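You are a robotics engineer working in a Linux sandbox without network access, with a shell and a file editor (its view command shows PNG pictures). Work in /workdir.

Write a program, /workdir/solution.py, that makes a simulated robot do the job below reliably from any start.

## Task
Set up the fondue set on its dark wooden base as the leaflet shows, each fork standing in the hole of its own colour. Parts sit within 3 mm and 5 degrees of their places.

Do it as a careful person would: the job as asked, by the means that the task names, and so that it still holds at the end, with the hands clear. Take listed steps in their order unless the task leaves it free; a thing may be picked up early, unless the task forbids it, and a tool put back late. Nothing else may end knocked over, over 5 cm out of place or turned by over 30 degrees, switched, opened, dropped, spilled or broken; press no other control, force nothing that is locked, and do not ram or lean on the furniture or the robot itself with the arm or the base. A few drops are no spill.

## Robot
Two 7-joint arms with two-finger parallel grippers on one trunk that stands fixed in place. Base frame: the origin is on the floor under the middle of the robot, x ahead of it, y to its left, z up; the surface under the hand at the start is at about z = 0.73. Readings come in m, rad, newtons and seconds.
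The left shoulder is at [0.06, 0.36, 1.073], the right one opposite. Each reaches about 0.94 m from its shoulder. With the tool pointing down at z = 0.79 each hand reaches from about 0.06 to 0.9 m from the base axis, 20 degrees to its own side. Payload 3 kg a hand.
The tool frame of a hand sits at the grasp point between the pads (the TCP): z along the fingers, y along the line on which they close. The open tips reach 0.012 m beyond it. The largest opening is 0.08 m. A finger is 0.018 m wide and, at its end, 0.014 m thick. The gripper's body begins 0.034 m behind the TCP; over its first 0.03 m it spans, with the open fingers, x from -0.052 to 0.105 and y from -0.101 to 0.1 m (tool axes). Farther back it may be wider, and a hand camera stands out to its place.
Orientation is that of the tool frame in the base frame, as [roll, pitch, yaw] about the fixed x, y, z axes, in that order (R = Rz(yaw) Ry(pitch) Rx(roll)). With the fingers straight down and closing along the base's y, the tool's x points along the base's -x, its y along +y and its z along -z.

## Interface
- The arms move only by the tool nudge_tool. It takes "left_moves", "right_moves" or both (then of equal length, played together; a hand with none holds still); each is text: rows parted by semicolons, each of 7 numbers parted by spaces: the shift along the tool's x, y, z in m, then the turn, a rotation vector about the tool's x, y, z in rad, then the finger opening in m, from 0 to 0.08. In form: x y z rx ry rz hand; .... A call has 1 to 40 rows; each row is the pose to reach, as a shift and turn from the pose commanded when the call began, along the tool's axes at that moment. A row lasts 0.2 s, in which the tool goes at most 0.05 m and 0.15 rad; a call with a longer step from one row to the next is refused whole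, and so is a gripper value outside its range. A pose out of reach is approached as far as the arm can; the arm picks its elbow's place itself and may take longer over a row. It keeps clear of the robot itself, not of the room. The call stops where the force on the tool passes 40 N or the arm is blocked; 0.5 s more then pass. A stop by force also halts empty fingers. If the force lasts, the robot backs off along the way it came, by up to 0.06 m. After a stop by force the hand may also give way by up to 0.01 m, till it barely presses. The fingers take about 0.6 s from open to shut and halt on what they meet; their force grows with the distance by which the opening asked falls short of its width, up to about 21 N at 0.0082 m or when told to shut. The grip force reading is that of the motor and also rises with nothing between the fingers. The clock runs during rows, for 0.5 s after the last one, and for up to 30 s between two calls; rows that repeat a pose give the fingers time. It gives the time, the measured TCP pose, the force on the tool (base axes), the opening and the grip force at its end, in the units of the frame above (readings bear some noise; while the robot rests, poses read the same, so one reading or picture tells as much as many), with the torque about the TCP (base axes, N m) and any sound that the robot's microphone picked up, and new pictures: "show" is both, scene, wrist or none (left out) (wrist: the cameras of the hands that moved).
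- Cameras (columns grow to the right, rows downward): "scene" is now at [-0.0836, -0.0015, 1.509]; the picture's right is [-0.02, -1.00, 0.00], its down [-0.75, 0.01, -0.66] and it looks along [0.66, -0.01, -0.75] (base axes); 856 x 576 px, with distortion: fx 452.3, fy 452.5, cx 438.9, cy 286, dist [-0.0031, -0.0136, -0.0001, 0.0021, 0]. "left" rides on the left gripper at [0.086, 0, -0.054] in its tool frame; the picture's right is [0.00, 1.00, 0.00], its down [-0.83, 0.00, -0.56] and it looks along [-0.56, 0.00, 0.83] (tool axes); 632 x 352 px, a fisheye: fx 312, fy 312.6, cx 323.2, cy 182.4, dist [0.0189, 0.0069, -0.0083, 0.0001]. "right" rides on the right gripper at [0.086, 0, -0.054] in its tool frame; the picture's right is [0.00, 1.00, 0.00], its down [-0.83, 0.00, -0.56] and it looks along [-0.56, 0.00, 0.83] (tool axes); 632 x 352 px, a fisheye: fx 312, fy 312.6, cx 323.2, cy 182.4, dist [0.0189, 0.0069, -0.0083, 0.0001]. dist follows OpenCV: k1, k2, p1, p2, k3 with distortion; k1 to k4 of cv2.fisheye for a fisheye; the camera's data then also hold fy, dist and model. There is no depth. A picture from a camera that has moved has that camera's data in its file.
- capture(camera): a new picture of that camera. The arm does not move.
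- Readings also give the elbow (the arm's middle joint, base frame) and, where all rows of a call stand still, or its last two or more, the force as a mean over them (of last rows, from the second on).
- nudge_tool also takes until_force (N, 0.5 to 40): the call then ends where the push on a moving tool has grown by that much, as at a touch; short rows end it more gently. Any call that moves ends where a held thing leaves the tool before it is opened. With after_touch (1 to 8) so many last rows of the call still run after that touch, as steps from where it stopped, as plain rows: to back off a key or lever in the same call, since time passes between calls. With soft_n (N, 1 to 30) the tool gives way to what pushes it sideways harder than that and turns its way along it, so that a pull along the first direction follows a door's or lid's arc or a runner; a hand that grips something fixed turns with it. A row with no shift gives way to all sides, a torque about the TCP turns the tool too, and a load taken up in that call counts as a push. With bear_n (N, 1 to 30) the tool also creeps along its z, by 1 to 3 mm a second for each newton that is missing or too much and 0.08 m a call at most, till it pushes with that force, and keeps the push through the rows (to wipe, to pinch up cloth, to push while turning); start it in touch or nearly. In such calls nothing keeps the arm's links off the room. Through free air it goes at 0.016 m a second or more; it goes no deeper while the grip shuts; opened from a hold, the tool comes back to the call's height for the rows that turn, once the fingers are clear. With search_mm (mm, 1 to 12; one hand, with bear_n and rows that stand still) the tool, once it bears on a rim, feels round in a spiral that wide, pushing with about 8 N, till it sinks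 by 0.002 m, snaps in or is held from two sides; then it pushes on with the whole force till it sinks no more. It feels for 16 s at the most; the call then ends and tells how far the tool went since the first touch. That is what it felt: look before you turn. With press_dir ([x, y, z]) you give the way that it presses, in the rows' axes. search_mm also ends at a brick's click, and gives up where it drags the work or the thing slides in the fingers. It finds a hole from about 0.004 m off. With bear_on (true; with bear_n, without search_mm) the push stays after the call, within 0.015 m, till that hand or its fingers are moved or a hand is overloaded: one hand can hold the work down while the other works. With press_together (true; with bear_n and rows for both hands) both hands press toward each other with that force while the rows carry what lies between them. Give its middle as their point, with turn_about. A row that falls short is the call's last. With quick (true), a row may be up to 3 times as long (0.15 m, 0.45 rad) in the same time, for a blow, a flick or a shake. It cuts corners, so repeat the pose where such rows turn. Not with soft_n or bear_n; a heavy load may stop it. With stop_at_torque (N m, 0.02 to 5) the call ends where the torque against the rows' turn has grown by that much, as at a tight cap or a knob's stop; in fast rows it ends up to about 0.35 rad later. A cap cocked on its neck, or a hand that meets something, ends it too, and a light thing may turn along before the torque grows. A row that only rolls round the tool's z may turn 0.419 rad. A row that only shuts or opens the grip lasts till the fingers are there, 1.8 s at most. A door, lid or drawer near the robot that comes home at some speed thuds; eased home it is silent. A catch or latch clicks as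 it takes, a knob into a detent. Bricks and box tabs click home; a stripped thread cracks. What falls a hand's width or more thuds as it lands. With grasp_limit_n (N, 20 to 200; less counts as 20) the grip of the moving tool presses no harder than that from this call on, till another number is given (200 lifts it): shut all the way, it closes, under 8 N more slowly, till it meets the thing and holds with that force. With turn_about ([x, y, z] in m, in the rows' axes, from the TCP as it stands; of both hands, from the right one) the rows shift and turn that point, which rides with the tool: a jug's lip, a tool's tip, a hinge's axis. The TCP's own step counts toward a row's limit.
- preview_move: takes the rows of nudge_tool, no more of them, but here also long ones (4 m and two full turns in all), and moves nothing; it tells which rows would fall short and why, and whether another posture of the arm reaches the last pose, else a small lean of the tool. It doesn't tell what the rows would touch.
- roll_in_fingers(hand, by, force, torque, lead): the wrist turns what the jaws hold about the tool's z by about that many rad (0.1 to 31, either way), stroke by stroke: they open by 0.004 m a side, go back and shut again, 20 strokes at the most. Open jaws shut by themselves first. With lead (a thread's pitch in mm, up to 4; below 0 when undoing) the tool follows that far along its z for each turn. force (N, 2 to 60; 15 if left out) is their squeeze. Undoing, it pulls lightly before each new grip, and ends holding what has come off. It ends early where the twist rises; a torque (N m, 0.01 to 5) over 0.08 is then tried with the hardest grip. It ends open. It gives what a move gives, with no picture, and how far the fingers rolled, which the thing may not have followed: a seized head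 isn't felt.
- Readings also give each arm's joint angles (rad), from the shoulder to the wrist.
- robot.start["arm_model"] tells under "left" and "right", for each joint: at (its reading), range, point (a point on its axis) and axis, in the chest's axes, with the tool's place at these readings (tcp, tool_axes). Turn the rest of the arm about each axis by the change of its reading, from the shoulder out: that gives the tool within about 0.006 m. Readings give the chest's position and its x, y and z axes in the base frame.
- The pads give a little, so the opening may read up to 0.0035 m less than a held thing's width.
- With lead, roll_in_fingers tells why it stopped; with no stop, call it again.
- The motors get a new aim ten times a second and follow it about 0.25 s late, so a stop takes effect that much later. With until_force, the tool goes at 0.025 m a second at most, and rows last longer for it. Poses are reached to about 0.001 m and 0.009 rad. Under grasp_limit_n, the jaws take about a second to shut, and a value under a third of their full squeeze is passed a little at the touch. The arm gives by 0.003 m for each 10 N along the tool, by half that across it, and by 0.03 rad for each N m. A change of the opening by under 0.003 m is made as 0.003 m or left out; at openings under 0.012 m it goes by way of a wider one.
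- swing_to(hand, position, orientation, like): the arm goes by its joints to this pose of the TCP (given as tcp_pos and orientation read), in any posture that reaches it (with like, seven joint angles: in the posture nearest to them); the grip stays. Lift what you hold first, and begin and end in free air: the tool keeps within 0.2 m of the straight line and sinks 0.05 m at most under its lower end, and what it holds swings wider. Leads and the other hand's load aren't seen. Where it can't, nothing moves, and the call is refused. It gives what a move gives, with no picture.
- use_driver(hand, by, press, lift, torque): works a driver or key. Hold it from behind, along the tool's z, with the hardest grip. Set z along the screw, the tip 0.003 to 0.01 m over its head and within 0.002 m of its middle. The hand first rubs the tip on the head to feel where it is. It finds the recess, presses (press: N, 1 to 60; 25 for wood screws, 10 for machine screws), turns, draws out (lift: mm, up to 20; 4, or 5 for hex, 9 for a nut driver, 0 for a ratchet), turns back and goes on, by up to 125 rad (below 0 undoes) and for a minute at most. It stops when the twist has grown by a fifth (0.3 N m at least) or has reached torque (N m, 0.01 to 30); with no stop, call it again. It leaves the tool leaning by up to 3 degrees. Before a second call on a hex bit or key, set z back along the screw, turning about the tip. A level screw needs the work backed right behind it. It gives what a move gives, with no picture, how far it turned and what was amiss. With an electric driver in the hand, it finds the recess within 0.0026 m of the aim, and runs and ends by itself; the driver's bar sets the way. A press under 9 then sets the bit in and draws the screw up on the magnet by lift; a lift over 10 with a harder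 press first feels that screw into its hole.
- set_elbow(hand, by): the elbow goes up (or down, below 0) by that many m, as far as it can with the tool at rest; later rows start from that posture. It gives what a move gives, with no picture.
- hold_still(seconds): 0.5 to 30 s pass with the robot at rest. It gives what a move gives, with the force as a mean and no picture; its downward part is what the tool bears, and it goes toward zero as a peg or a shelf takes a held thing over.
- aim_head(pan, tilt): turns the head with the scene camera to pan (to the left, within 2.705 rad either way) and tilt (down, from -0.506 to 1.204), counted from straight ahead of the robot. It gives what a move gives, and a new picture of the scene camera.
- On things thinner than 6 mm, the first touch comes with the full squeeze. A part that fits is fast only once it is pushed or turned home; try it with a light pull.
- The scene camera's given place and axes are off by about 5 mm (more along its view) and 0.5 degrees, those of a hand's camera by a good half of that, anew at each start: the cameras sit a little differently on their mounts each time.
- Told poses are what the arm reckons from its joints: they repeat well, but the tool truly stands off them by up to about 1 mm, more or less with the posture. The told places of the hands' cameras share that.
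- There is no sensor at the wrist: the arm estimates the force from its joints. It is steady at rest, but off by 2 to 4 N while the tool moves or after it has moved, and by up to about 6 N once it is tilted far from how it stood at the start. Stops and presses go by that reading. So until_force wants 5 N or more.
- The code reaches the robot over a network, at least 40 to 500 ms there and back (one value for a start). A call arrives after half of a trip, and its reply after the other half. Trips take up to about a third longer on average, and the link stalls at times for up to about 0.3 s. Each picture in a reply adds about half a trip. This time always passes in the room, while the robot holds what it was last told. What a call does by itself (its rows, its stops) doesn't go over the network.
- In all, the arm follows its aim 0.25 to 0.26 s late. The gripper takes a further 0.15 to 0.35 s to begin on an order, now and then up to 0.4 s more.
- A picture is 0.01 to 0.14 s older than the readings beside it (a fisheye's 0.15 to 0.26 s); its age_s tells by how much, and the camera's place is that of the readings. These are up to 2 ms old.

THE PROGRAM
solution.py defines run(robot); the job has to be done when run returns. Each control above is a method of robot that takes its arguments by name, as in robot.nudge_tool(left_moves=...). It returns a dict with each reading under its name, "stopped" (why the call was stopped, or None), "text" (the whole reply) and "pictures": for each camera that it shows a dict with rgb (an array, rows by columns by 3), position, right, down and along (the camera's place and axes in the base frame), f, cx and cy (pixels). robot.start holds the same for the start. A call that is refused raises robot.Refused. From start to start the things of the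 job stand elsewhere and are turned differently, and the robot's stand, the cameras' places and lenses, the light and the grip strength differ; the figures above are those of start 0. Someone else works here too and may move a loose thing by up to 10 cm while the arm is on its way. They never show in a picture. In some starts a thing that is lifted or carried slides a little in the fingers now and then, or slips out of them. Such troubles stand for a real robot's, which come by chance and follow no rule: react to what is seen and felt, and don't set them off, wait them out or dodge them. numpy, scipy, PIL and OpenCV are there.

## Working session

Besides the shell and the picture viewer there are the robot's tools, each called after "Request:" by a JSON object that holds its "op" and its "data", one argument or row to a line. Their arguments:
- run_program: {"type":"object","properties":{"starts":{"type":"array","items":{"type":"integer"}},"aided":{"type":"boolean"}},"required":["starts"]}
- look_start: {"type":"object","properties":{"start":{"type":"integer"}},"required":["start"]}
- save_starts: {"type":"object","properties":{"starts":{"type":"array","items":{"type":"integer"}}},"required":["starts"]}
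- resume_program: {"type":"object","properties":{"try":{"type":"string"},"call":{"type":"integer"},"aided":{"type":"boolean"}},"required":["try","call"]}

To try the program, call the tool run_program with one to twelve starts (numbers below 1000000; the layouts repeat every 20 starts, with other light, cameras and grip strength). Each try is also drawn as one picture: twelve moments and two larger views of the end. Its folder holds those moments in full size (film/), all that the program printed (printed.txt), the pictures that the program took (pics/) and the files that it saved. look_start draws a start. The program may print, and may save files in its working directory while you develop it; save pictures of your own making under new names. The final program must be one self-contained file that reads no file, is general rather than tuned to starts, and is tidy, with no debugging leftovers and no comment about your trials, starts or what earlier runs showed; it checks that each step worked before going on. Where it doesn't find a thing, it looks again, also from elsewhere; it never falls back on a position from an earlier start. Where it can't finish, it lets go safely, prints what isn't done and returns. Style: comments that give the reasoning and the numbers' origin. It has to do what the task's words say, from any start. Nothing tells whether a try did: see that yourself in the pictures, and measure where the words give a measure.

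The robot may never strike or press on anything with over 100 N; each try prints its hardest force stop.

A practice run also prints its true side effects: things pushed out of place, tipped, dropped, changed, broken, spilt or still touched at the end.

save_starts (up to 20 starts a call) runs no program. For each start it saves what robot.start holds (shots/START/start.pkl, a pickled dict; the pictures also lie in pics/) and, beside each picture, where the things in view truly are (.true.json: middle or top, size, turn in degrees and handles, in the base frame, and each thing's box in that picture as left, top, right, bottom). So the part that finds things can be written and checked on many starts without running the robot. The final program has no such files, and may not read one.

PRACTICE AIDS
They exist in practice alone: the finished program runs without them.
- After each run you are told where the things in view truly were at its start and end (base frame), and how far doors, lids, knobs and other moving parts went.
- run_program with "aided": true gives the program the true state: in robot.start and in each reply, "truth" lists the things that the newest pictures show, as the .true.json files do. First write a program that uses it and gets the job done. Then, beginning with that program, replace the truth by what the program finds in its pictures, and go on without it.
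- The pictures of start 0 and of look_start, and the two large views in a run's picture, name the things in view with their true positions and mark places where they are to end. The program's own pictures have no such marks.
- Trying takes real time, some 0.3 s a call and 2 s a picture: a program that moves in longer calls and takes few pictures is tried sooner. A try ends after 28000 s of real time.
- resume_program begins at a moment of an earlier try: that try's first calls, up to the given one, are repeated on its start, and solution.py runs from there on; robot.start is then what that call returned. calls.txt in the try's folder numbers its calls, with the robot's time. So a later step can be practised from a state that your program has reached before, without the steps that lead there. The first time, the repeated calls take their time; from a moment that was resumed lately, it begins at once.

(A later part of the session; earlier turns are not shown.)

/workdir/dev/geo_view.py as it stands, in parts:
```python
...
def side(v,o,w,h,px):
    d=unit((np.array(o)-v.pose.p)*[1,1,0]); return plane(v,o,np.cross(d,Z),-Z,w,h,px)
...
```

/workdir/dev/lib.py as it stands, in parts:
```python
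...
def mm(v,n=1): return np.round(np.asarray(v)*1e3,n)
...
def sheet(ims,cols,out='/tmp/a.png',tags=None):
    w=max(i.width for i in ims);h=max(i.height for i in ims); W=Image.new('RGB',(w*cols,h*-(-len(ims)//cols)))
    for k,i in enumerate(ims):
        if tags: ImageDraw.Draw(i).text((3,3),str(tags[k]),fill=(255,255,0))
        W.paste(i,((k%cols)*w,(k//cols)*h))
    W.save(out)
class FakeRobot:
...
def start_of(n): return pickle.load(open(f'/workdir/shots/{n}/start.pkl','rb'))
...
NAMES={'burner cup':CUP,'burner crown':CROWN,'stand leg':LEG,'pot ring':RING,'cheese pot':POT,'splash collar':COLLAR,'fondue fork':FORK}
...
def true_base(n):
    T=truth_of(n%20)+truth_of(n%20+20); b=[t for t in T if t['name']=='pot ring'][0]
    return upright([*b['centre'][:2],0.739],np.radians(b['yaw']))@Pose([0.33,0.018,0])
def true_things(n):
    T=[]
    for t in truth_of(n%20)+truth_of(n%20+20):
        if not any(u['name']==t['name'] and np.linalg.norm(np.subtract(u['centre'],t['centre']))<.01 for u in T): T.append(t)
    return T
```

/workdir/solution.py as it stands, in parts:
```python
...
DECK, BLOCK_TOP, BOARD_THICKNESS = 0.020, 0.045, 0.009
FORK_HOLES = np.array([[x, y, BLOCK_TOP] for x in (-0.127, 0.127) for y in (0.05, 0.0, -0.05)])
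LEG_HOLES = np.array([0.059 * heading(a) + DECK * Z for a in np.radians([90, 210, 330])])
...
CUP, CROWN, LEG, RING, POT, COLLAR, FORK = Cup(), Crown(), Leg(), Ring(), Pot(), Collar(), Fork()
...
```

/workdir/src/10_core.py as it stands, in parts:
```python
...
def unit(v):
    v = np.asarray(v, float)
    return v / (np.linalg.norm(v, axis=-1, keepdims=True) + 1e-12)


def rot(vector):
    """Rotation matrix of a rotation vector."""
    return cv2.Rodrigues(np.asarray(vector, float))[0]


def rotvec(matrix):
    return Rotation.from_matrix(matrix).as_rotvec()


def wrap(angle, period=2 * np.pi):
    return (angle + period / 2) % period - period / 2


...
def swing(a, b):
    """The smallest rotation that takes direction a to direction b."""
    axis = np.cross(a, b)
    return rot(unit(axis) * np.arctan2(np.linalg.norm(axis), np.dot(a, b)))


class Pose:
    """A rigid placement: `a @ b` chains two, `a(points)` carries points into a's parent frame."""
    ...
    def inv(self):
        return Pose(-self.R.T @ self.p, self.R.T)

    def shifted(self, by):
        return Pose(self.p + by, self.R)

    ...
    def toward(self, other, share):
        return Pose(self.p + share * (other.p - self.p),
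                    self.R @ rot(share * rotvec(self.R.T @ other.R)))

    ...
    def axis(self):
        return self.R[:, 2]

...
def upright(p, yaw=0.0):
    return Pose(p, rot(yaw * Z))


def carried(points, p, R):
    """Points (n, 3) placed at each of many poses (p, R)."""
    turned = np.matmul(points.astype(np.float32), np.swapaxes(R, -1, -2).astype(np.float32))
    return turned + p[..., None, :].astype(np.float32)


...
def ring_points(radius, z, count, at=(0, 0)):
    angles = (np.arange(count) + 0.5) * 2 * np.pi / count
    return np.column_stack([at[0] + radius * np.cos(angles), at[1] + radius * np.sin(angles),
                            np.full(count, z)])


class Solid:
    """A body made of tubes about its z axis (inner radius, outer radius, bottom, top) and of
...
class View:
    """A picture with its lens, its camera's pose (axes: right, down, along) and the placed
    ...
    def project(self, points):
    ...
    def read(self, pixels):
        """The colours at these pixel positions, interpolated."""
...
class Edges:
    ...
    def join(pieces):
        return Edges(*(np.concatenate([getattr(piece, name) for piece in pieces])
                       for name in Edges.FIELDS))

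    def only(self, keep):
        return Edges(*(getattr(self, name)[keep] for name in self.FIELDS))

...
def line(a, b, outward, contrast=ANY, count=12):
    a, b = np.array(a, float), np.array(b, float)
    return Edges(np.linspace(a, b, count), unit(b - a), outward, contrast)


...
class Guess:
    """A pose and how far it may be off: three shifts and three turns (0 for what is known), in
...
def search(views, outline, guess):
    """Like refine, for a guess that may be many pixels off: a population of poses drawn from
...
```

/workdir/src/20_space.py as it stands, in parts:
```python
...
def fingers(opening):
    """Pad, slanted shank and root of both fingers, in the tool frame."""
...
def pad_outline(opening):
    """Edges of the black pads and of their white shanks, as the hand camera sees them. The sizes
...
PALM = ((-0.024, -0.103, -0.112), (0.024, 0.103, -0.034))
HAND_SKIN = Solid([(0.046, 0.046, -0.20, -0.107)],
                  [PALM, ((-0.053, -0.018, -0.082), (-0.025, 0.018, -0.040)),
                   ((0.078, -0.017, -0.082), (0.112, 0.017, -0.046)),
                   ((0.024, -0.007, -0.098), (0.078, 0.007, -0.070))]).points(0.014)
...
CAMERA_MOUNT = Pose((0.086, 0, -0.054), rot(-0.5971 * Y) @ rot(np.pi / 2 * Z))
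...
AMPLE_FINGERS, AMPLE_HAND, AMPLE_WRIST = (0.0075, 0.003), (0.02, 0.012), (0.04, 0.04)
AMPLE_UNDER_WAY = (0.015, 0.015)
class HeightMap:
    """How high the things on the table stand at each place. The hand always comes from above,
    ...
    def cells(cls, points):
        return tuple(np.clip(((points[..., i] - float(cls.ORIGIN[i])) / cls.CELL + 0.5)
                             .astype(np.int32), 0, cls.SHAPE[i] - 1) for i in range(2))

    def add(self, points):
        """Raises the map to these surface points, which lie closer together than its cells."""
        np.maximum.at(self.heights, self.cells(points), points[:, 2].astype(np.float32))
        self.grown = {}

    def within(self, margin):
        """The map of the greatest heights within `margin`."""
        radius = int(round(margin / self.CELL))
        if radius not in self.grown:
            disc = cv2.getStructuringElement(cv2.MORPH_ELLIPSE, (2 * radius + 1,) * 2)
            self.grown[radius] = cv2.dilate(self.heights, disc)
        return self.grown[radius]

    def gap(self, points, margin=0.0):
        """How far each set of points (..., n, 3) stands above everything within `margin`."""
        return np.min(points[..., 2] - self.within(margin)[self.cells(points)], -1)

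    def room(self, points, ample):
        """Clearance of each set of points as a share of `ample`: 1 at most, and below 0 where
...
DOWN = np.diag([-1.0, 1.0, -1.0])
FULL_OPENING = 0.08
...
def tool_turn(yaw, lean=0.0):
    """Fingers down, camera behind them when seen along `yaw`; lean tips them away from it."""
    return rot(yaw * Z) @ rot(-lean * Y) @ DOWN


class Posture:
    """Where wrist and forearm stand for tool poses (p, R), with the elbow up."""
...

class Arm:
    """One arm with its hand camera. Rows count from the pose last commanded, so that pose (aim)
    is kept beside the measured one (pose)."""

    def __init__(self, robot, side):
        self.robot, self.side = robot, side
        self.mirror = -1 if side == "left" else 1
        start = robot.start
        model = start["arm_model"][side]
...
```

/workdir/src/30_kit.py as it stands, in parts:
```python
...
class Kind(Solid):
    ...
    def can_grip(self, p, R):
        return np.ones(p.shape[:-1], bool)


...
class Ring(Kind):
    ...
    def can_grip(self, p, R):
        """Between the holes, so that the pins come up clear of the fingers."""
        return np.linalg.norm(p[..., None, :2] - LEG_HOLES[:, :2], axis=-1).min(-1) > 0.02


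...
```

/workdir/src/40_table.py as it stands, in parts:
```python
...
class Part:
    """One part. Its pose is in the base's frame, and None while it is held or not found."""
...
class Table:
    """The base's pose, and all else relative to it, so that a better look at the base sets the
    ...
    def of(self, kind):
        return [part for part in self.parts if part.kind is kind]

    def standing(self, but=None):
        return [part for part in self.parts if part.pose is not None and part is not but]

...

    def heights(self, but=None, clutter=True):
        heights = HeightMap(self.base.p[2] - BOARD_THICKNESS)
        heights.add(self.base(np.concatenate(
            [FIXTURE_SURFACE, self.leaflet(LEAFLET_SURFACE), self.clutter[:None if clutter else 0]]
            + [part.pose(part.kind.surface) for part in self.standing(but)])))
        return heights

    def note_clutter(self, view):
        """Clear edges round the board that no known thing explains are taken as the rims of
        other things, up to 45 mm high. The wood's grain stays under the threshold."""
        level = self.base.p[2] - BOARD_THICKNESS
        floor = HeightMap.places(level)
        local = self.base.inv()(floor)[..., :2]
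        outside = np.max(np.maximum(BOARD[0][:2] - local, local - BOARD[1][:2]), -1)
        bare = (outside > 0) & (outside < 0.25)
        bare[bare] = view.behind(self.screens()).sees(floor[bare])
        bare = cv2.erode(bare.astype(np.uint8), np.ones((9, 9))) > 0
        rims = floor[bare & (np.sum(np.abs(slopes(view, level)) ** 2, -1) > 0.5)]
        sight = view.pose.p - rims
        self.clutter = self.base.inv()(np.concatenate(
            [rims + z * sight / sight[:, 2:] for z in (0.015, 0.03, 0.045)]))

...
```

View /tmp/a.png

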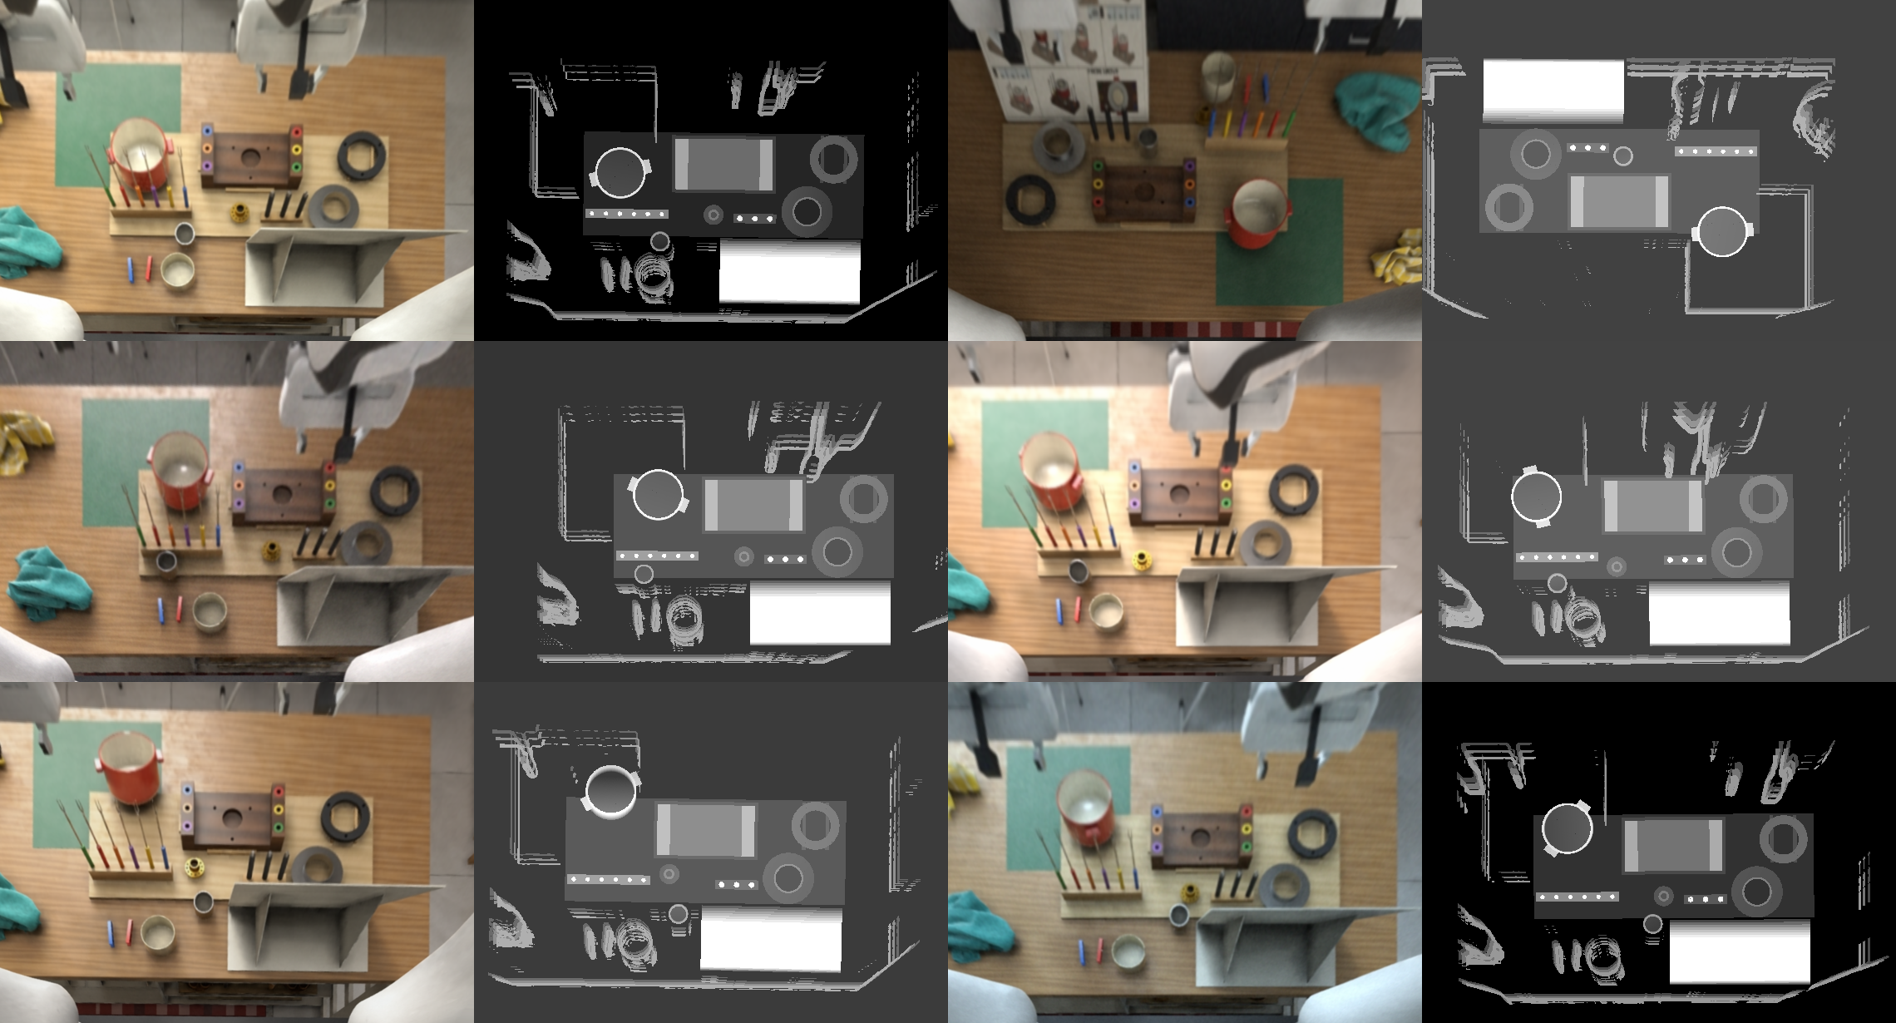

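```bash
cd /workdir && python - <<'E'
p='src/20_space.py'; s=open(p).read()
a=s.index('class Arm:')
s=s[:a]+'''class Trouble(Exception):
    """Something did not go as planned; the text says what."""


class Arm:
    """One arm with its hand camera. Every move is reckoned from the measured pose, so that the
    small steady gap between that and the commanded one drops out."""

    def __init__(self, robot, side):
        self.robot, self.side = robot, side
        self.mirror = -1 if side == "left" else 1
        start = robot.start
        model = start["arm_model"][side]
        self.shoulder = np.add(start["chest position"], model["point"][0])
        self.roll_range = model["range"][6]
        self.take_readings(start)
        self.opening = FULL_OPENING
        self.mount_error, self.mount_support = Pose(), 0.0

    def take_readings(self, reply):
        self.reply = reply
        angles = reply[self.side + "_orientation"]
        self.pose = Pose(reply[self.side + "_tcp_pos"],
                         Rotation.from_euler("xyz", angles).as_matrix())
        self.width = reply[self.side + "_gripper_width"]

    def run(self, poses, show=False, **options):
        """Plays these poses as rows. Tells whether a touch that was asked for ended them."""
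        origin = self.pose
        while poses:
            steps = [origin.inv() @ pose for pose in poses[:40]]
            turns = [rotvec(step.R) for step in steps]
            # A rotation vector flips at half a turn, so a call ends well before that.
            count = next((i for i, t in enumerate(turns) if np.linalg.norm(t) > 2.6), len(turns))
            rows = [" ".join(f"{v:.6f}" for v in (*step.p, *turn, self.opening))
                    for step, turn in zip(steps[:count], turns)]
            if show and count == len(poses):
                options["show"] = "wrist"
            reply = self.robot.nudge_tool(**{self.side + "_moves": ";".join(rows)}, **options)
            self.take_readings(reply)
            stopped = reply["stopped"] or ""
            if "as much as was asked" in stopped or "it sank" in stopped:
                return True
            if stopped or "out of reach" in reply["text"]:
                raise Trouble(stopped or f"the {self.side} arm fell short")
            origin, poses = poses[count - 1], poses[count:]
        return False

    def glide(self, goal, stride=0.015, show=False, **options):
        """A straight move at `stride` m a row. The arm follows 0.25 s late and a picture is as
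        much older again, so two rows that stand still come before one."""
        angle = np.linalg.norm(rotvec(self.pose.R.T @ goal.R))
        count = int(max(np.linalg.norm(goal.p - self.pose.p), angle / 8) / stride) + 1
        rows = [self.pose.toward(goal, (i + 1) / count) for i in range(count)]
        return self.run(rows + [goal] * (2 * show), show, **options)

    def set_opening(self, opening):
        if opening != self.opening:
            self.opening = opening
            self.run([self.pose] * 3)

    def view(self):
        """The hand camera's picture, from the last reply if it came with one."""
        picture = self.reply.get("pictures", {}).get(self.side)
        if picture is None:
            picture = self.robot.capture(camera=self.side)["pictures"][self.side]
        view = View(picture)
        self.pose = view.pose @ CAMERA_MOUNT.inv()
        view.pose = view.pose @ self.mount_error
        view.screens = [(self.pose, fingers(self.width)), (self.pose, Solid(boxes=[PALM]))]
        return view

    def calibrate(self):
        """Finds how the camera sits on its mount from where it sees the wide open fingers, whose
        place is known. The try in which most of their outline agreed is kept."""
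        view, pads = self.view(), pad_outline(self.width)
        view.pose, view.screens = CAMERA_MOUNT, []
        # The mount is off by some 3 mm and 0.25 degrees, and more along the line of sight.
        guess = Guess(Pose(), [0.003, 0.003, 0.004, 0.004, 0.004, 0.004], CAMERA_MOUNT)
        fit = search([view], lambda eye: pads, guess)
        if fit.support > self.mount_support:
            self.mount_error = CAMERA_MOUNT.inv() @ fit.pose.inv() @ CAMERA_MOUNT
            self.mount_support = fit.support

    def score(self, heights, p, R, opening):
        """How well the arm can stand at many tool poses: the least of its ease and of the
        clearances of fingers, hand and wrist, each 1 where ample."""
        score = Posture(self, p, R).ease
        for skin, ample in ((fingers(opening).points(0.007), AMPLE_FINGERS),
                            (HAND_SKIN, AMPLE_HAND), (None, AMPLE_WRIST)):
            ok = score > 0
            points = Posture(self, p[ok], R[ok]).skin() if skin is None else carried(skin, p[ok], R[ok])
            score[ok] = np.minimum(score[ok], heights.room(points, ample))
        return score
'''
open(p,'w').write(s)

p='src/40_table.py'; s=open(p).read()
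a=s.index('    def heights('); b=s.index('    def note_clutter')
s=s[:a]+'''    def heights(self, but=None):
        """The map of all that is known, with a second one of the clutter."""
        heights, clutter = (HeightMap(self.base.p[2] - BOARD_THICKNESS) for _ in range(2))
        heights.add(self.base(np.concatenate(
            [FIXTURE_SURFACE, self.leaflet(LEAFLET_SURFACE)]
            + [part.pose(part.kind.surface) for part in self.standing(but)])))
        clutter.add(self.base(self.clutter))
        heights.clutter = clutter
        return heights

'''+s[b:]
open(p,'w').write(s)
E
cat > src/50_moves.py <<'E'


# ---------------------------------------------------------------------------------------------
# Choosing grips, viewpoints and routes
# ---------------------------------------------------------------------------------------------

TURNS = np.radians(np.arange(0, 360, 7.5))
STAND_OFF = 0.07                # from here, over its grip, the camera sees the whole of a part


def stack(poses):
    return np.array([pose.p for pose in poses]), np.array([pose.R for pose in poses])


class Grips:
    """All grips on a kind of part at one pose, by style and by turn about its axis: whether
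    they are possible for an arm (score over 0), and how good they are (merit)."""

    def __init__(self, arm, heights, kind, pose):
        self.arm, self.kind, self.pose = arm, kind, pose
        self.local = [[upright((0, 0, 0), turn) @ grip for turn in TURNS] for grip in kind.grips()]
        p, R = (np.array(a) for a in zip(*map(stack, self.local)))
        self.allowed = kind.can_grip(p, R)
        p, R = pose(p), pose.R @ R
        posture = Posture(arm, p + STAND_OFF * pose.axis, R)
        self.score = np.minimum(arm.score(heights, p, R, kind.opening), posture.ease)
        # Best are an upright hand, a last joint near its middle, and fingers clear of clutter.
        tips = carried(fingers(kind.opening).points(0.007), p, R)
        amid_clutter = np.mean(tips[..., 2] < heights.clutter.within(0.005)[heights.cells(tips)], -1)
        self.merit = (0.15 * self.score - 0.25 * np.arccos(np.clip(-R[..., 2, 2], -1, 1))
                      - 0.03 * np.abs(posture.roll) - np.sqrt(amid_clutter))


class Transfer:
    """The best way for one arm to take a part from one pose to another with a single grip."""

    def __init__(self, source, target):
        kind, self.arm = source.kind, source.arm
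        turn = TURNS[None, :] - TURNS[:, None]
        fits = np.abs(wrap(turn, kind.period)) < 1e-3 if kind.period else True
        score = np.minimum(source.score[:, :, None], target.score[:, None, :])
        score = np.where(source.allowed[:, :, None] & fits, score, -1)
        merit = np.where(score > 0, score + source.merit[:, :, None] + target.merit[:, None, :], -9)
        best = style, i, j = np.unravel_index(np.argmax(merit), merit.shape)
        self.score, self.merit = score[best], merit[best]
        self.grip = source.local[style][i]
        self.target = target.pose @ upright((0, 0, 0), turn[i, j])


def plan_transfer(arms, heights, kind, source, target, stages):
    """A transfer straight to the target or, where no grip suits both ends well, to that one of
    the `stages` from which the best second one leads there."""
    def grips(pose):
        return [Grips(arm, heights, kind, pose) for arm in arms]

    def best(sources, targets):
        return max(map(Transfer, sources, targets), key=lambda transfer: transfer.merit)

    sources, targets = grips(source), grips(target)
    plan = best(sources, targets)
    # A second handling has its own risk, so it must gain a third of the ample room.
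    worth = plan.score + 0.33
    for stage in stages:
        if worth > 0.6:
            break
        stops = grips(stage)
        first = best(sources, stops)
        if first.score > worth:
            second = best(grips(first.target), targets)
            if second.score > worth:
                plan, worth = first, min(first.score, second.score)
    if plan.score <= 0:
        raise Trouble(f"no grip on the {kind.name} has room and reach")
    return plan


def plan_viewpoint(arms, heights, target, distance):
    """The arm and tool pose whose camera has a free view of a point from this distance."""
    R = np.array([tool_turn(yaw, lean) for yaw in TURNS[::2] for lean in np.radians([0, 15, 30])])
    along = R @ CAMERA_MOUNT.axis
    p = target - distance * along - R @ CAMERA_MOUNT.p
    sight = target - np.linspace(0.06, distance, 40)[:, None] * along[:, None]
    options = []
    for arm in arms:
        score = np.minimum(arm.score(heights, p, R, FULL_OPENING), heights.gap(sight, 0.01) / 0.01)
        merit = (score - 0.05 * np.abs(Posture(arm, p, R).roll) - 0.3 * along[:, 2]
                 - 0.3 * np.linalg.norm(p - arm.pose.p, axis=1))
        options += [(merit[i], arm, Pose(p[i], R[i])) for i in np.flatnonzero(score > 0.3)]
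    return max(options, key=lambda option: option[0])[1:] if options else (None, None)


def turning(arm, start, goal):
    """The tool's orientation as a function of the share of the way, and the whole angle. The
    lean and the turn about the vertical are blended apart, and the turn goes the way round
    that keeps the last joint within its range."""
    leans, yaws, rolls = [], [], []
    for pose in (start, goal):
        lean, away = swing(-Z, pose.axis), pose.p - arm.shoulder
        leans.append(rotvec(lean))
        yaws.append(Pose(R=lean.T @ pose.R @ DOWN).yaw)
        rolls.append(np.arctan2(away[1], away[0]) - arm.mirror * Posture(arm, pose.p, pose.R).roll)
    lean, turn = leans[1] - leans[0], rolls[1] - rolls[0]
    turn += wrap(yaws[1] - yaws[0] - turn)
    return (lambda t: rot(leans[0] + t * lean) @ rot((yaws[0] + t * turn) * Z) @ DOWN,
            abs(turn) + np.linalg.norm(lean))


def plan_route(arm, heights, goal, load=None):
    """Rows that take the tool up, across and down to `goal`, no higher than the things on the
    way demand, and round them where that is shorter. `load` is a held part's skin, in the tool
    frame."""
    start = arm.pose
    orientation, angle = turning(arm, start, goal)
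    skin = np.concatenate([HAND_SKIN, fingers(arm.width).points(0.01)] + [load] * (load is not None))
    aside = unit(np.cross(Z, goal.p - start.p))
    corners = [(start.p + goal.p) / 2] + [start.p + share * (goal.p - start.p) + offset * aside
                                          for share in (0.05, 0.5, 0.95)
                                          for offset in (-0.2, -0.13, -0.07, 0.07, 0.13, 0.2)]
    routes = []
    for corner in corners:
        way = np.array([start.p, corner, goal.p])
        lengths = np.cumsum([1e-9, *np.linalg.norm(np.diff(way, axis=0), axis=1)])
        t = np.linspace(0, 1, int(max(lengths[-1] / 0.012, angle / 0.06)) + 2)
        p = np.column_stack([np.interp(t * lengths[-1], lengths, c) for c in way.T])
        R = np.array([orientation(share) for share in t])
        body, wrist = carried(skin, p, R), Posture(arm, p, R).skin()
        lack = np.max([below - layer.gap(points, sideways) for layer, points, (sideways, below) in (
            (heights, body, AMPLE_UNDER_WAY), (heights.clutter, body, AMPLE_UNDER_WAY),
            (heights, wrist, AMPLE_WRIST))], 0)
        # Each point is as high as its neighbours need, and the way rises and falls just once.
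        z = np.pad(p[:, 2] + np.maximum(lack, 0), 1, "edge")
        z = np.max([z[:-2], z[1:-1], z[2:]], 0)
        p[:, 2] = np.minimum(np.maximum.accumulate(z), np.maximum.accumulate(z[::-1])[::-1])
        ease = Posture(arm, p, R).ease.min()
        cost = lengths[-1] + 3 * p[:, 2].max() - 0.2 * ease + 5 * (ease < -0.2)
        routes.append((cost, ease, [start, *map(Pose, p, R), goal]))
    _, ease, poses = min(routes, key=lambda route: route[0])
    if ease < -0.3:
        raise Trouble(f"the {arm.side} arm has no way there within its reach")
    # Rows of 25 mm or 0.12 rad are an easy pace, at which corners are cut by a few mm only.
    efforts = np.cumsum([0] + [max(np.linalg.norm(b.p - a.p) / 0.025, 1e-6,
                                   np.linalg.norm(rotvec(a.R.T @ b.R)) / 0.12)
                               for a, b in zip(poses, poses[1:])])
    marks = np.interp(np.linspace(0, efforts[-1], int(efforts[-1]) + 2)[1:-1], efforts,
                      np.arange(len(poses)))
    return [poses[int(mark)].toward(poses[int(mark) + 1], mark % 1) for mark in marks] + [goal]
E
cat > dev/t_plan.py <<'E'
exec(open('/workdir/dev/lib.py').read())
def world(n):
    B=true_base(n); T=Table(B,B@upright([-.2,.327,-.009],np.pi))
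    for t in true_things(n):
        k=NAMES.get(t['name'])
        if k and k.circles:
            R=rot(np.radians(t['yaw'])*Z)
            if t['tilt']>3: R=rot(B.R[:,0]*np.radians(t['tilt'])*(-1 if B.inv()(t['centre'])[1]>0.1 else 1))@R
            T.parts.append(Part(k,B.inv()@Pose(np.array(t['centre'])-R[:,2]*k.height/2,R)))
    T.parts+=[Part(LEG,Pose(p)) for p in LEG_SLOTS]+[Part(FORK,Pose(p)) for p in FORK_SLOTS]
    return T
if __name__=='__main__':
  for n in eval(sys.argv[1]):
    T=world(n); st=start_of(n); arms=[Arm(FakeRobot(st),s) for s in('left','right')]; F=T.of(FORK); out=[]; t0=time.time()
    steps=[(T.of(CUP)[0],(0,0,.01)),(T.of(CROWN)[0],(0,0,.04))]+[(l,(*h[:2],.012)) for l,h in zip(T.of(LEG),LEG_HOLES[::-1])]+[(T.of(RING)[0],(0,0,.09)),(T.of(POT)[0],(0,0,.094)),(T.of(COLLAR)[0],(0,0,.168))]
    steps+=[(F[f],(*FORK_HOLES[h,:2],.015)) for f,h in ((1,1),(4,2),(5,0),(0,5),(3,4),(2,3))]
    for part,seat in steps:
        k=part.kind; seat=Pose(seat)
        for again in range(3):
            H=T.heights(part)
            stages=[T.base@Pose(p) for p in FORK_SLOTS if all(np.linalg.norm(f.pose.p-p)>.01 for f in F)] if k is FORK else [T.base@upright((.065,.165,0),a) for a in(0,.8,1.6,2.4)] if k is POT else []
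            try: pl=plan_transfer(arms,H,k,T.base@part.pose,T.base@seat,stages)
            except Trouble as e: out.append(k.name+' NONE'); part.pose=seat; break
            pl.arm.pose=(T.base@part.pose@pl.grip).shifted(Z*(k.sink+.01)); pl.arm.width=k.grip_width
            try:
                r=plan_route(pl.arm,H,(pl.target@pl.grip).shifted(Z*(k.sink+.016)),pl.grip.inv()(k.skin)); p,R=stack(r); top=(r[np.argmax(p[:,2])]@pl.grip.inv()).p[2]-.739
            except Trouble: top=9
            part.pose=T.base.inv()@pl.target; done=np.linalg.norm(part.pose.p-seat.p)<.001
            out.append('%s%s %s%.1f/%.0f/%.0f'%(k.name[:3],'' if done else '*',pl.arm.side[0].upper(),pl.score,np.degrees(np.arccos(-pl.grip.axis[2])),top*100))
            if done: break
    print(n,mm(T.base.p[:2],0),' '.join(out),'%.0fs'%(time.time()-t0),flush=True)
E
(python dev/t_plan.py "range(10,20)" > /tmp/o2.txt 2>&1 &); python dev/t_plan.py "range(10)"; sleep 5; cat /tmp/o2.txt
```

```text
0 [ 677. -100.] cup R1.0/8/6 cro R1.0/8/6 leg L1.0/0/6 leg R1.0/8/4 leg L1.0/0/4 rin R1.0/0/12 pot L1.0/0/12 col R1.0/8/19 for R0.3/0/6 for R0.3/0/21 for L1.0/30/6 for L1.0/0/6 for L0.7/0/6 for L1.0/0/6 9s
1 [ 727. -200.] cup R1.0/0/15 cro R1.0/8/6 leg R1.0/8/6 leg R1.0/8/4 leg R1.0/8/4 rin R1.0/8/12 pot R0.7/23/12 col R1.0/8/19 for R0.3/0/6 for R0.3/0/21 for R0.9/0/6 for R1.0/8/6 for R0.7/0/6 for R1.0/0/6 7s
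2 [ 727. -150.] cup R0.7/15/15 cro R1.0/30/11 leg R1.0/0/6 leg R1.0/8/4 leg R1.0/8/4 rin R1.0/0/12 pot R1.0/15/12 col R1.0/8/19 for R0.3/0/6 for R0.3/0/21 for R0.9/15/6 for R1.0/15/6 for R0.7/0/6 for L1.0/0/6 7s
3 [ 677. -150.] cup R0.7/15/14 cro R1.0/15/6 leg R1.0/8/6 leg R1.0/8/4 leg R1.0/8/4 rin R1.0/0/12 pot L1.0/0/12 col R1.0/8/19 for R0.3/0/6 for R0.3/0/21 for R1.0/8/6 for R1.0/0/6 for L0.7/0/6 for L1.0/0/6 6s
4 [573.  50.] cup L1.0/8/4 crown NONE leg L1.0/0/4 leg L1.0/0/4 leg L1.0/0/4 rin L0.9/15/12 pot L1.0/0/12 col L1.0/0/19 for R0.3/0/21 for R0.3/0/6 for R0.8/8/17 for R1.0/0/6 for R0.7/0/6 for R1.0/0/6 6s
5 [ 677. -100.] cup R0.7/0/9 cro R1.0/8/6 leg L1.0/0/6 leg R1.0/8/4 leg L1.0/0/4 rin R1.0/0/12 pot L1.0/0/12 col R1.0/8/19 for R0.3/0/6 for R0.3/0/21 for L1.0/30/6 for L1.0/0/6 for L0.7/0/6 for L1.0/0/6 10s
6 [ 677. -200.] cup R0.3/8/17 cro R1.0/8/6 leg R1.0/8/6 leg R1.0/8/4 leg R1.0/8/4 rin R1.0/0/12 pot R1.0/0/12 col R1.0/8/19 for R0.3/0/6 for R0.3/0/21 for R1.0/0/6 for R1.0/0/6 for R0.7/0/6 for L1.0/0/6 10s
7 [ 677. -150.] cup L1.0/30/12 cro R1.0/8/6 leg R1.0/8/6 leg R1.0/8/4 leg R1.0/8/4 rin R1.0/0/12 pot L1.0/0/12 col R1.0/8/19 for R0.3/0/6 for R0.3/0/21 for R1.0/8/6 for R1.0/0/6 for L0.7/0/6 for L1.0/0/6 7s
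8 [ 777. -100.] cup R1.0/23/4 cro R1.0/15/9 leg R1.0/15/4 leg R1.0/8/4 leg R1.0/0/4 rin R0.2/15/12 pot L1.0/23/12 col R1.0/0/19 for R0.3/0/6 for R0.3/30/21 for* L0.3/0/5 for R0.3/0/6 for L1.0/30/6 for L0.6/15/6 for L1.0/0/6 6s
9 [ 727. -150.] cup R1.0/30/8 cro R1.0/8/6 leg R1.0/0/6 leg R1.0/8/4 leg R1.0/8/4 rin R1.0/0/12 pot L1.0/15/12 col R1.0/8/19 for R0.3/0/6 for R0.3/0/21 for R0.9/15/6 for R1.0/15/6 for R0.7/0/6 for L1.0/0/6 9s
10 [ 777. -150.] cup R1.0/23/4 cro R1.0/8/6 leg R1.0/8/6 leg R1.0/0/4 leg R1.0/0/4 rin R0.3/23/12 pot R0.3/8/12 col R1.0/0/19 for R0.3/0/6 for R0.3/8/21 for R0.4/23/6 for R0.8/30/6 for R0.7/15/6 for R1.0/0/6 10s
11 [ 677. -100.] cup L1.0/30/7 cro R1.0/8/6 leg L1.0/0/6 leg R1.0/8/4 leg L1.0/0/4 rin R1.0/0/12 pot L1.0/0/12 col R1.0/8/19 for R0.3/0/6 for R0.3/0/21 for L1.0/30/6 for L1.0/0/6 for L0.7/0/6 for L1.0/0/6 7s
12 [677. -50.] cup R1.0/23/13 cro R1.0/15/6 leg L1.0/0/6 leg R1.0/8/4 leg L1.0/0/4 rin R1.0/0/12 pot L1.0/0/12 col R1.0/8/19 for R0.3/0/6 for R0.3/23/21 for L1.0/15/9 for L1.0/0/6 for L0.7/0/6 for L1.0/0/6 8s
13 [677. -50.] cup R0.7/15/13 cro L1.0/30/7 leg L1.0/0/6 leg R1.0/8/4 leg L1.0/0/4 rin R1.0/0/12 pot L1.0/0/12 col R1.0/8/19 for R0.3/0/6 for R0.3/23/21 for L1.0/15/9 for L1.0/0/6 for L0.7/0/6 for L1.0/0/6 7s
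14 [ 727. -100.] cup R1.0/0/4 cro R1.0/23/6 leg R1.0/0/6 leg R1.0/0/4 leg R1.0/8/4 rin R1.0/0/12 pot L1.0/0/12 col R1.0/8/19 for R0.3/0/6 for R0.3/15/21 for L0.9/45/6 for L1.0/15/6 for L0.7/0/6 for L1.0/0/6 6s
15 [727. -50.] cup R1.0/30/9 cro R1.0/0/6 leg L1.0/8/8 leg R1.0/0/4 leg L1.0/0/4 rin R1.0/0/12 pot L1.0/15/12 col R1.0/8/19 for R0.3/0/6 for R0.2/30/21 for L1.0/30/6 for L1.0/8/6 for L0.7/0/6 for L1.0/0/6 11s
16 [777. -50.] cup R1.0/23/9 cro R1.0/8/6 leg R1.0/23/4 leg R1.0/8/4 leg R1.0/0/4 rin R0.2/15/12 pot L1.0/8/12 col R1.0/0/19 for R0.3/8/6 for* L0.3/0/5 for R0.3/8/21 for L0.9/45/6 for L1.0/23/6 for L0.7/8/6 for L1.0/0/6 9s
17 [ 677. -100.] cup R1.0/8/4 cro L1.0/23/7 leg L1.0/0/6 leg R1.0/8/4 leg L1.0/0/4 rin R1.0/0/12 pot L1.0/0/12 col R1.0/8/19 for R0.3/0/6 for R0.3/0/21 for L1.0/30/6 for L1.0/0/6 for L0.7/0/6 for L1.0/0/6 6s
18 [677. -50.] cup R1.0/8/11 cro R0.9/0/6 leg L1.0/0/6 leg R1.0/8/4 leg L1.0/0/4 rin R1.0/0/12 pot L1.0/0/12 col R1.0/8/19 for R0.3/0/6 for R0.3/23/21 for L1.0/15/9 for L1.0/0/6 for L0.7/0/6 for L1.0/0/6 7s
19 [ 677. -100.] cup NONE cro R1.0/8/6 leg L1.0/0/6 leg R1.0/8/4 leg L1.0/0/4 rin R1.0/0/12 pot L1.0/0/12 col R1.0/8/19 for R0.3/0/6 for R0.3/0/21 for L1.0/30/6 for L1.0/0/6 for L0.7/0/6 for L1.0/0/6 9s
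```

```bash
cd /workdir && ls src dev
cat > /tmp/t.py <<'E'
__name__='x'
exec(open('/workdir/dev/t_plan.py').read())
ims=[]
for n,k in ((4,CROWN),(19,CUP),(6,CUP)):
    T=world(n); st=start_of(n); arms=[Arm(FakeRobot(st),s) for s in('left','right')]; part=T.of(k)[0]; H=T.heights(part)
    print(n,[ (p.name,mm(p.pose.p,0)) for p in T.parts[:5]],np.degrees(part.pose.tilt))
    for a in arms:
        g=Grips(a,H,k,T.base@part.pose); i=np.unravel_index(np.argmax(g.score),g.score.shape); print(a.side,g.score.max(),i)
    h=T.heights().heights; c=HeightMap.cells((T.base@part.pose).p[None]); c=(c[0][0],c[1][0])
    ims.append(Image.fromarray((np.clip((h[c[0]-80:c[0]+80,c[1]-80:c[1]+80]-.725)/.2,0,1)**.6*255).astype(np.uint8)[::-1,::-1]).convert('RGB').resize((640,640),Image.NEAREST))
sheet(ims,3)
E
python /tmp/t.py
```

```text
dev:
aided1.py
cam.py
geo_base.py
geo_fingers.py
geo_parts.py
geo_view.py
lib.py
lib0.py
logmont.py
mont.py
t_find.py
t_outl.py
t_parts.py
t_plan.py
t_pot.py

src:
10_core.py
20_space.py
30_kit.py
40_table.py
50_moves.py
4 [('cup', array([ 10., 140.,   0.])), ('crown', array([174., 233.,  -4.])), ('ring', array([-330.,  -18.,    8.])), ('pot', array([309., -89.,   1.])), ('collar', array([-250.,  140.,    0.]))] 12.999999999999996
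left -1.7796314446077175 (np.int64(0), np.int64(14))
right -0.1757519592402157 (np.int64(2), np.int64(22))
19 [('cup', array([206.,  91.,   0.])), ('crown', array([ 36., 134.,   0.])), ('ring', array([-330.,  -18.,    8.])), ('pot', array([362.,  25.,   1.])), ('collar', array([-250.,  140.,    0.]))] 8.537736462515939e-07
left -0.01650769882504774 (np.int64(3), np.int64(3))
right -0.008957619102726671 (np.int64(2), np.int64(35))
6 [('cup', array([331., 203.,   0.])), ('crown', array([ 30., 152.,   0.])), ('ring', array([-330.,  -18.,    8.])), ('pot', array([287., -31.,   1.])), ('collar', array([-250.,  140.,    0.]))] 0.0
left -0.04405672849091699 (np.int64(4), np.int64(41))
right 0.33000001311302185 (np.int64(5), np.int64(38))
```

View /tmp/a.png

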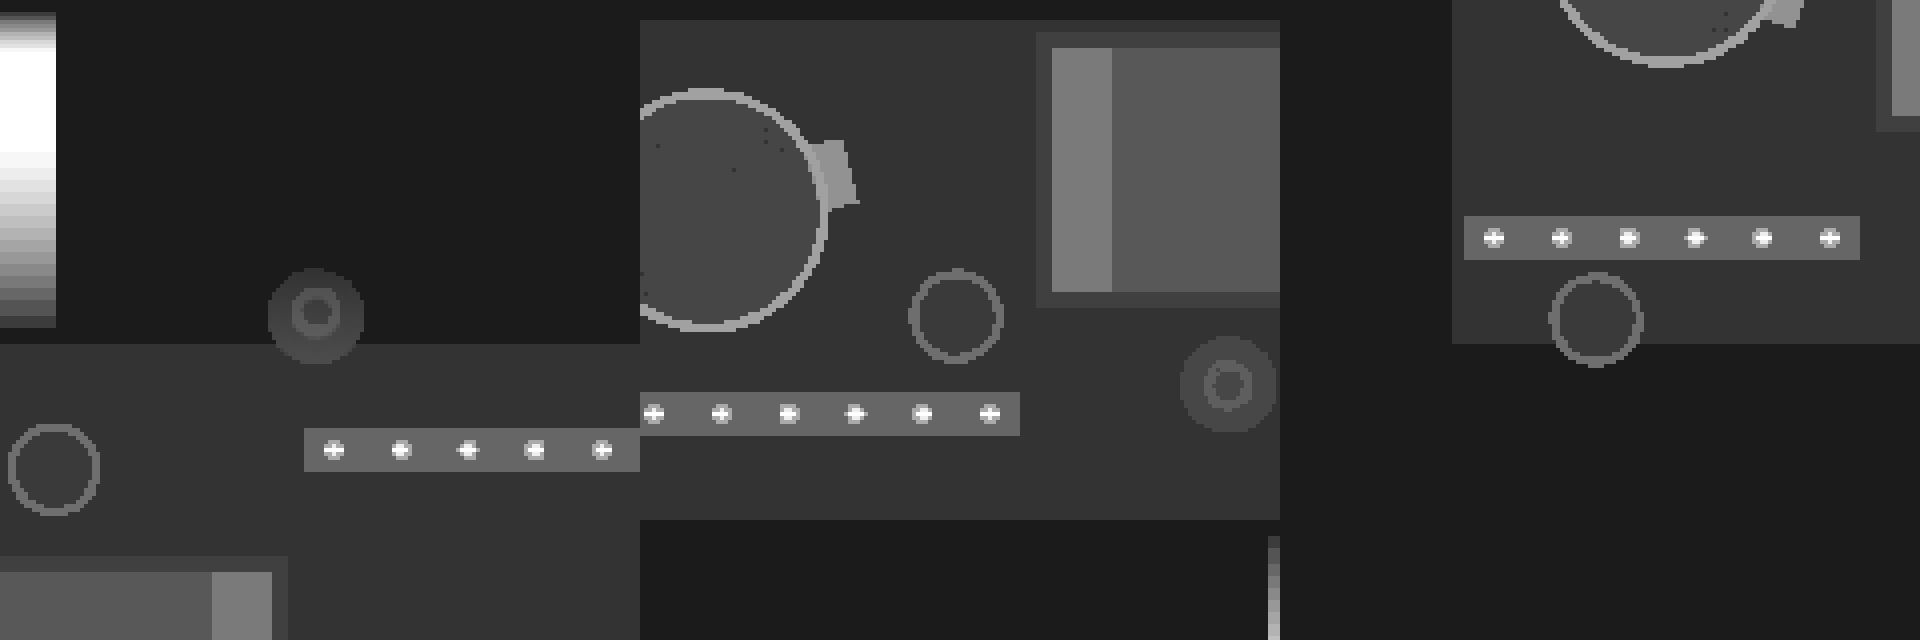

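```bash
cd /workdir && cat > dev/t_wrist.py <<'E'
exec(open('/workdir/dev/lib.py').read())
ims=[]
for n in (0,38,27,16):
    st=start_of(n); v=View(st['pictures']['scene']); im=Image.fromarray(v.rgb.astype(np.uint8)).crop((0,0,856,300)).resize((1712,600),Image.BICUBIC); D=ImageDraw.Draw(im)
    for s in('left','right'):
        a=Arm(FakeRobot(st),s); P=Posture(a,a.pose.p,a.pose.R); m=st['arm_model'][s]
        if n==0: print(s,mm(P.wrist),mm(np.add(m['point'],st['chest position'])[4:]),np.round(m['axis'][4:],2),np.round(P.hinge,2),np.round(P.forearm,2),m['range'])
        def ring(c,ax,r,col):
            R=swing(Z,ax); U=(v.project(c+ring_points(r,0,40)@R.T)+.5)*2; D.line([tuple(u) for u in U]+[tuple(U[0])],fill=col)
        for o,col in ((-.1,'red'),(-.05,'orange'),(0,'lime'),(.05,'cyan'),(.1,'blue')): ring(P.wrist+o*P.hinge,P.hinge,.05,col)
        for b in (.12,.24): ring(P.wrist-b*P.forearm,P.forearm,.056,'magenta')
    ims.append(im)
sheet(ims[:3],1)
E
python dev/t_wrist.py
```

```text
left [ 423.7  327.1 1249.1] [[ 423.4  325.5 1249. ]
 [ 423.4  325.5 1249. ]
 [ 511.2  319.2 1142.1]] [[-0.82  0.06  0.57]
 [ 0.07  1.   -0.  ]
 [-0.    0.    1.  ]] [-0.09 -1.    0.  ] [ 0.82 -0.07 -0.57] [[-2.86234, 2.86234], [-1.72788, 1.72788], [-2.86234, 2.86234], [0.10472, 3.03687], [-2.86234, 2.86234], [-0.57596, 3.12414], [-3.64774, 2.07694]]
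right [ 469.  -170.  1235.9] [[ 468.9 -170.  1236. ]
 [ 468.9 -170.  1236. ]
 [ 548.7 -132.9 1129. ]] [[ 0.74  0.35 -0.57]
 [-0.42  0.91 -0.  ]
 [ 0.   -0.   -1.  ]] [ 0.42 -0.91 -0.  ] [ 0.74  0.35 -0.57] [[-2.86234, 2.86234], [-1.72788, 1.72788], [-2.86234, 2.86234], [0.10472, 3.03687], [-2.86234, 2.86234], [-0.57596, 3.12414], [-3.64774, 2.07694]]
```

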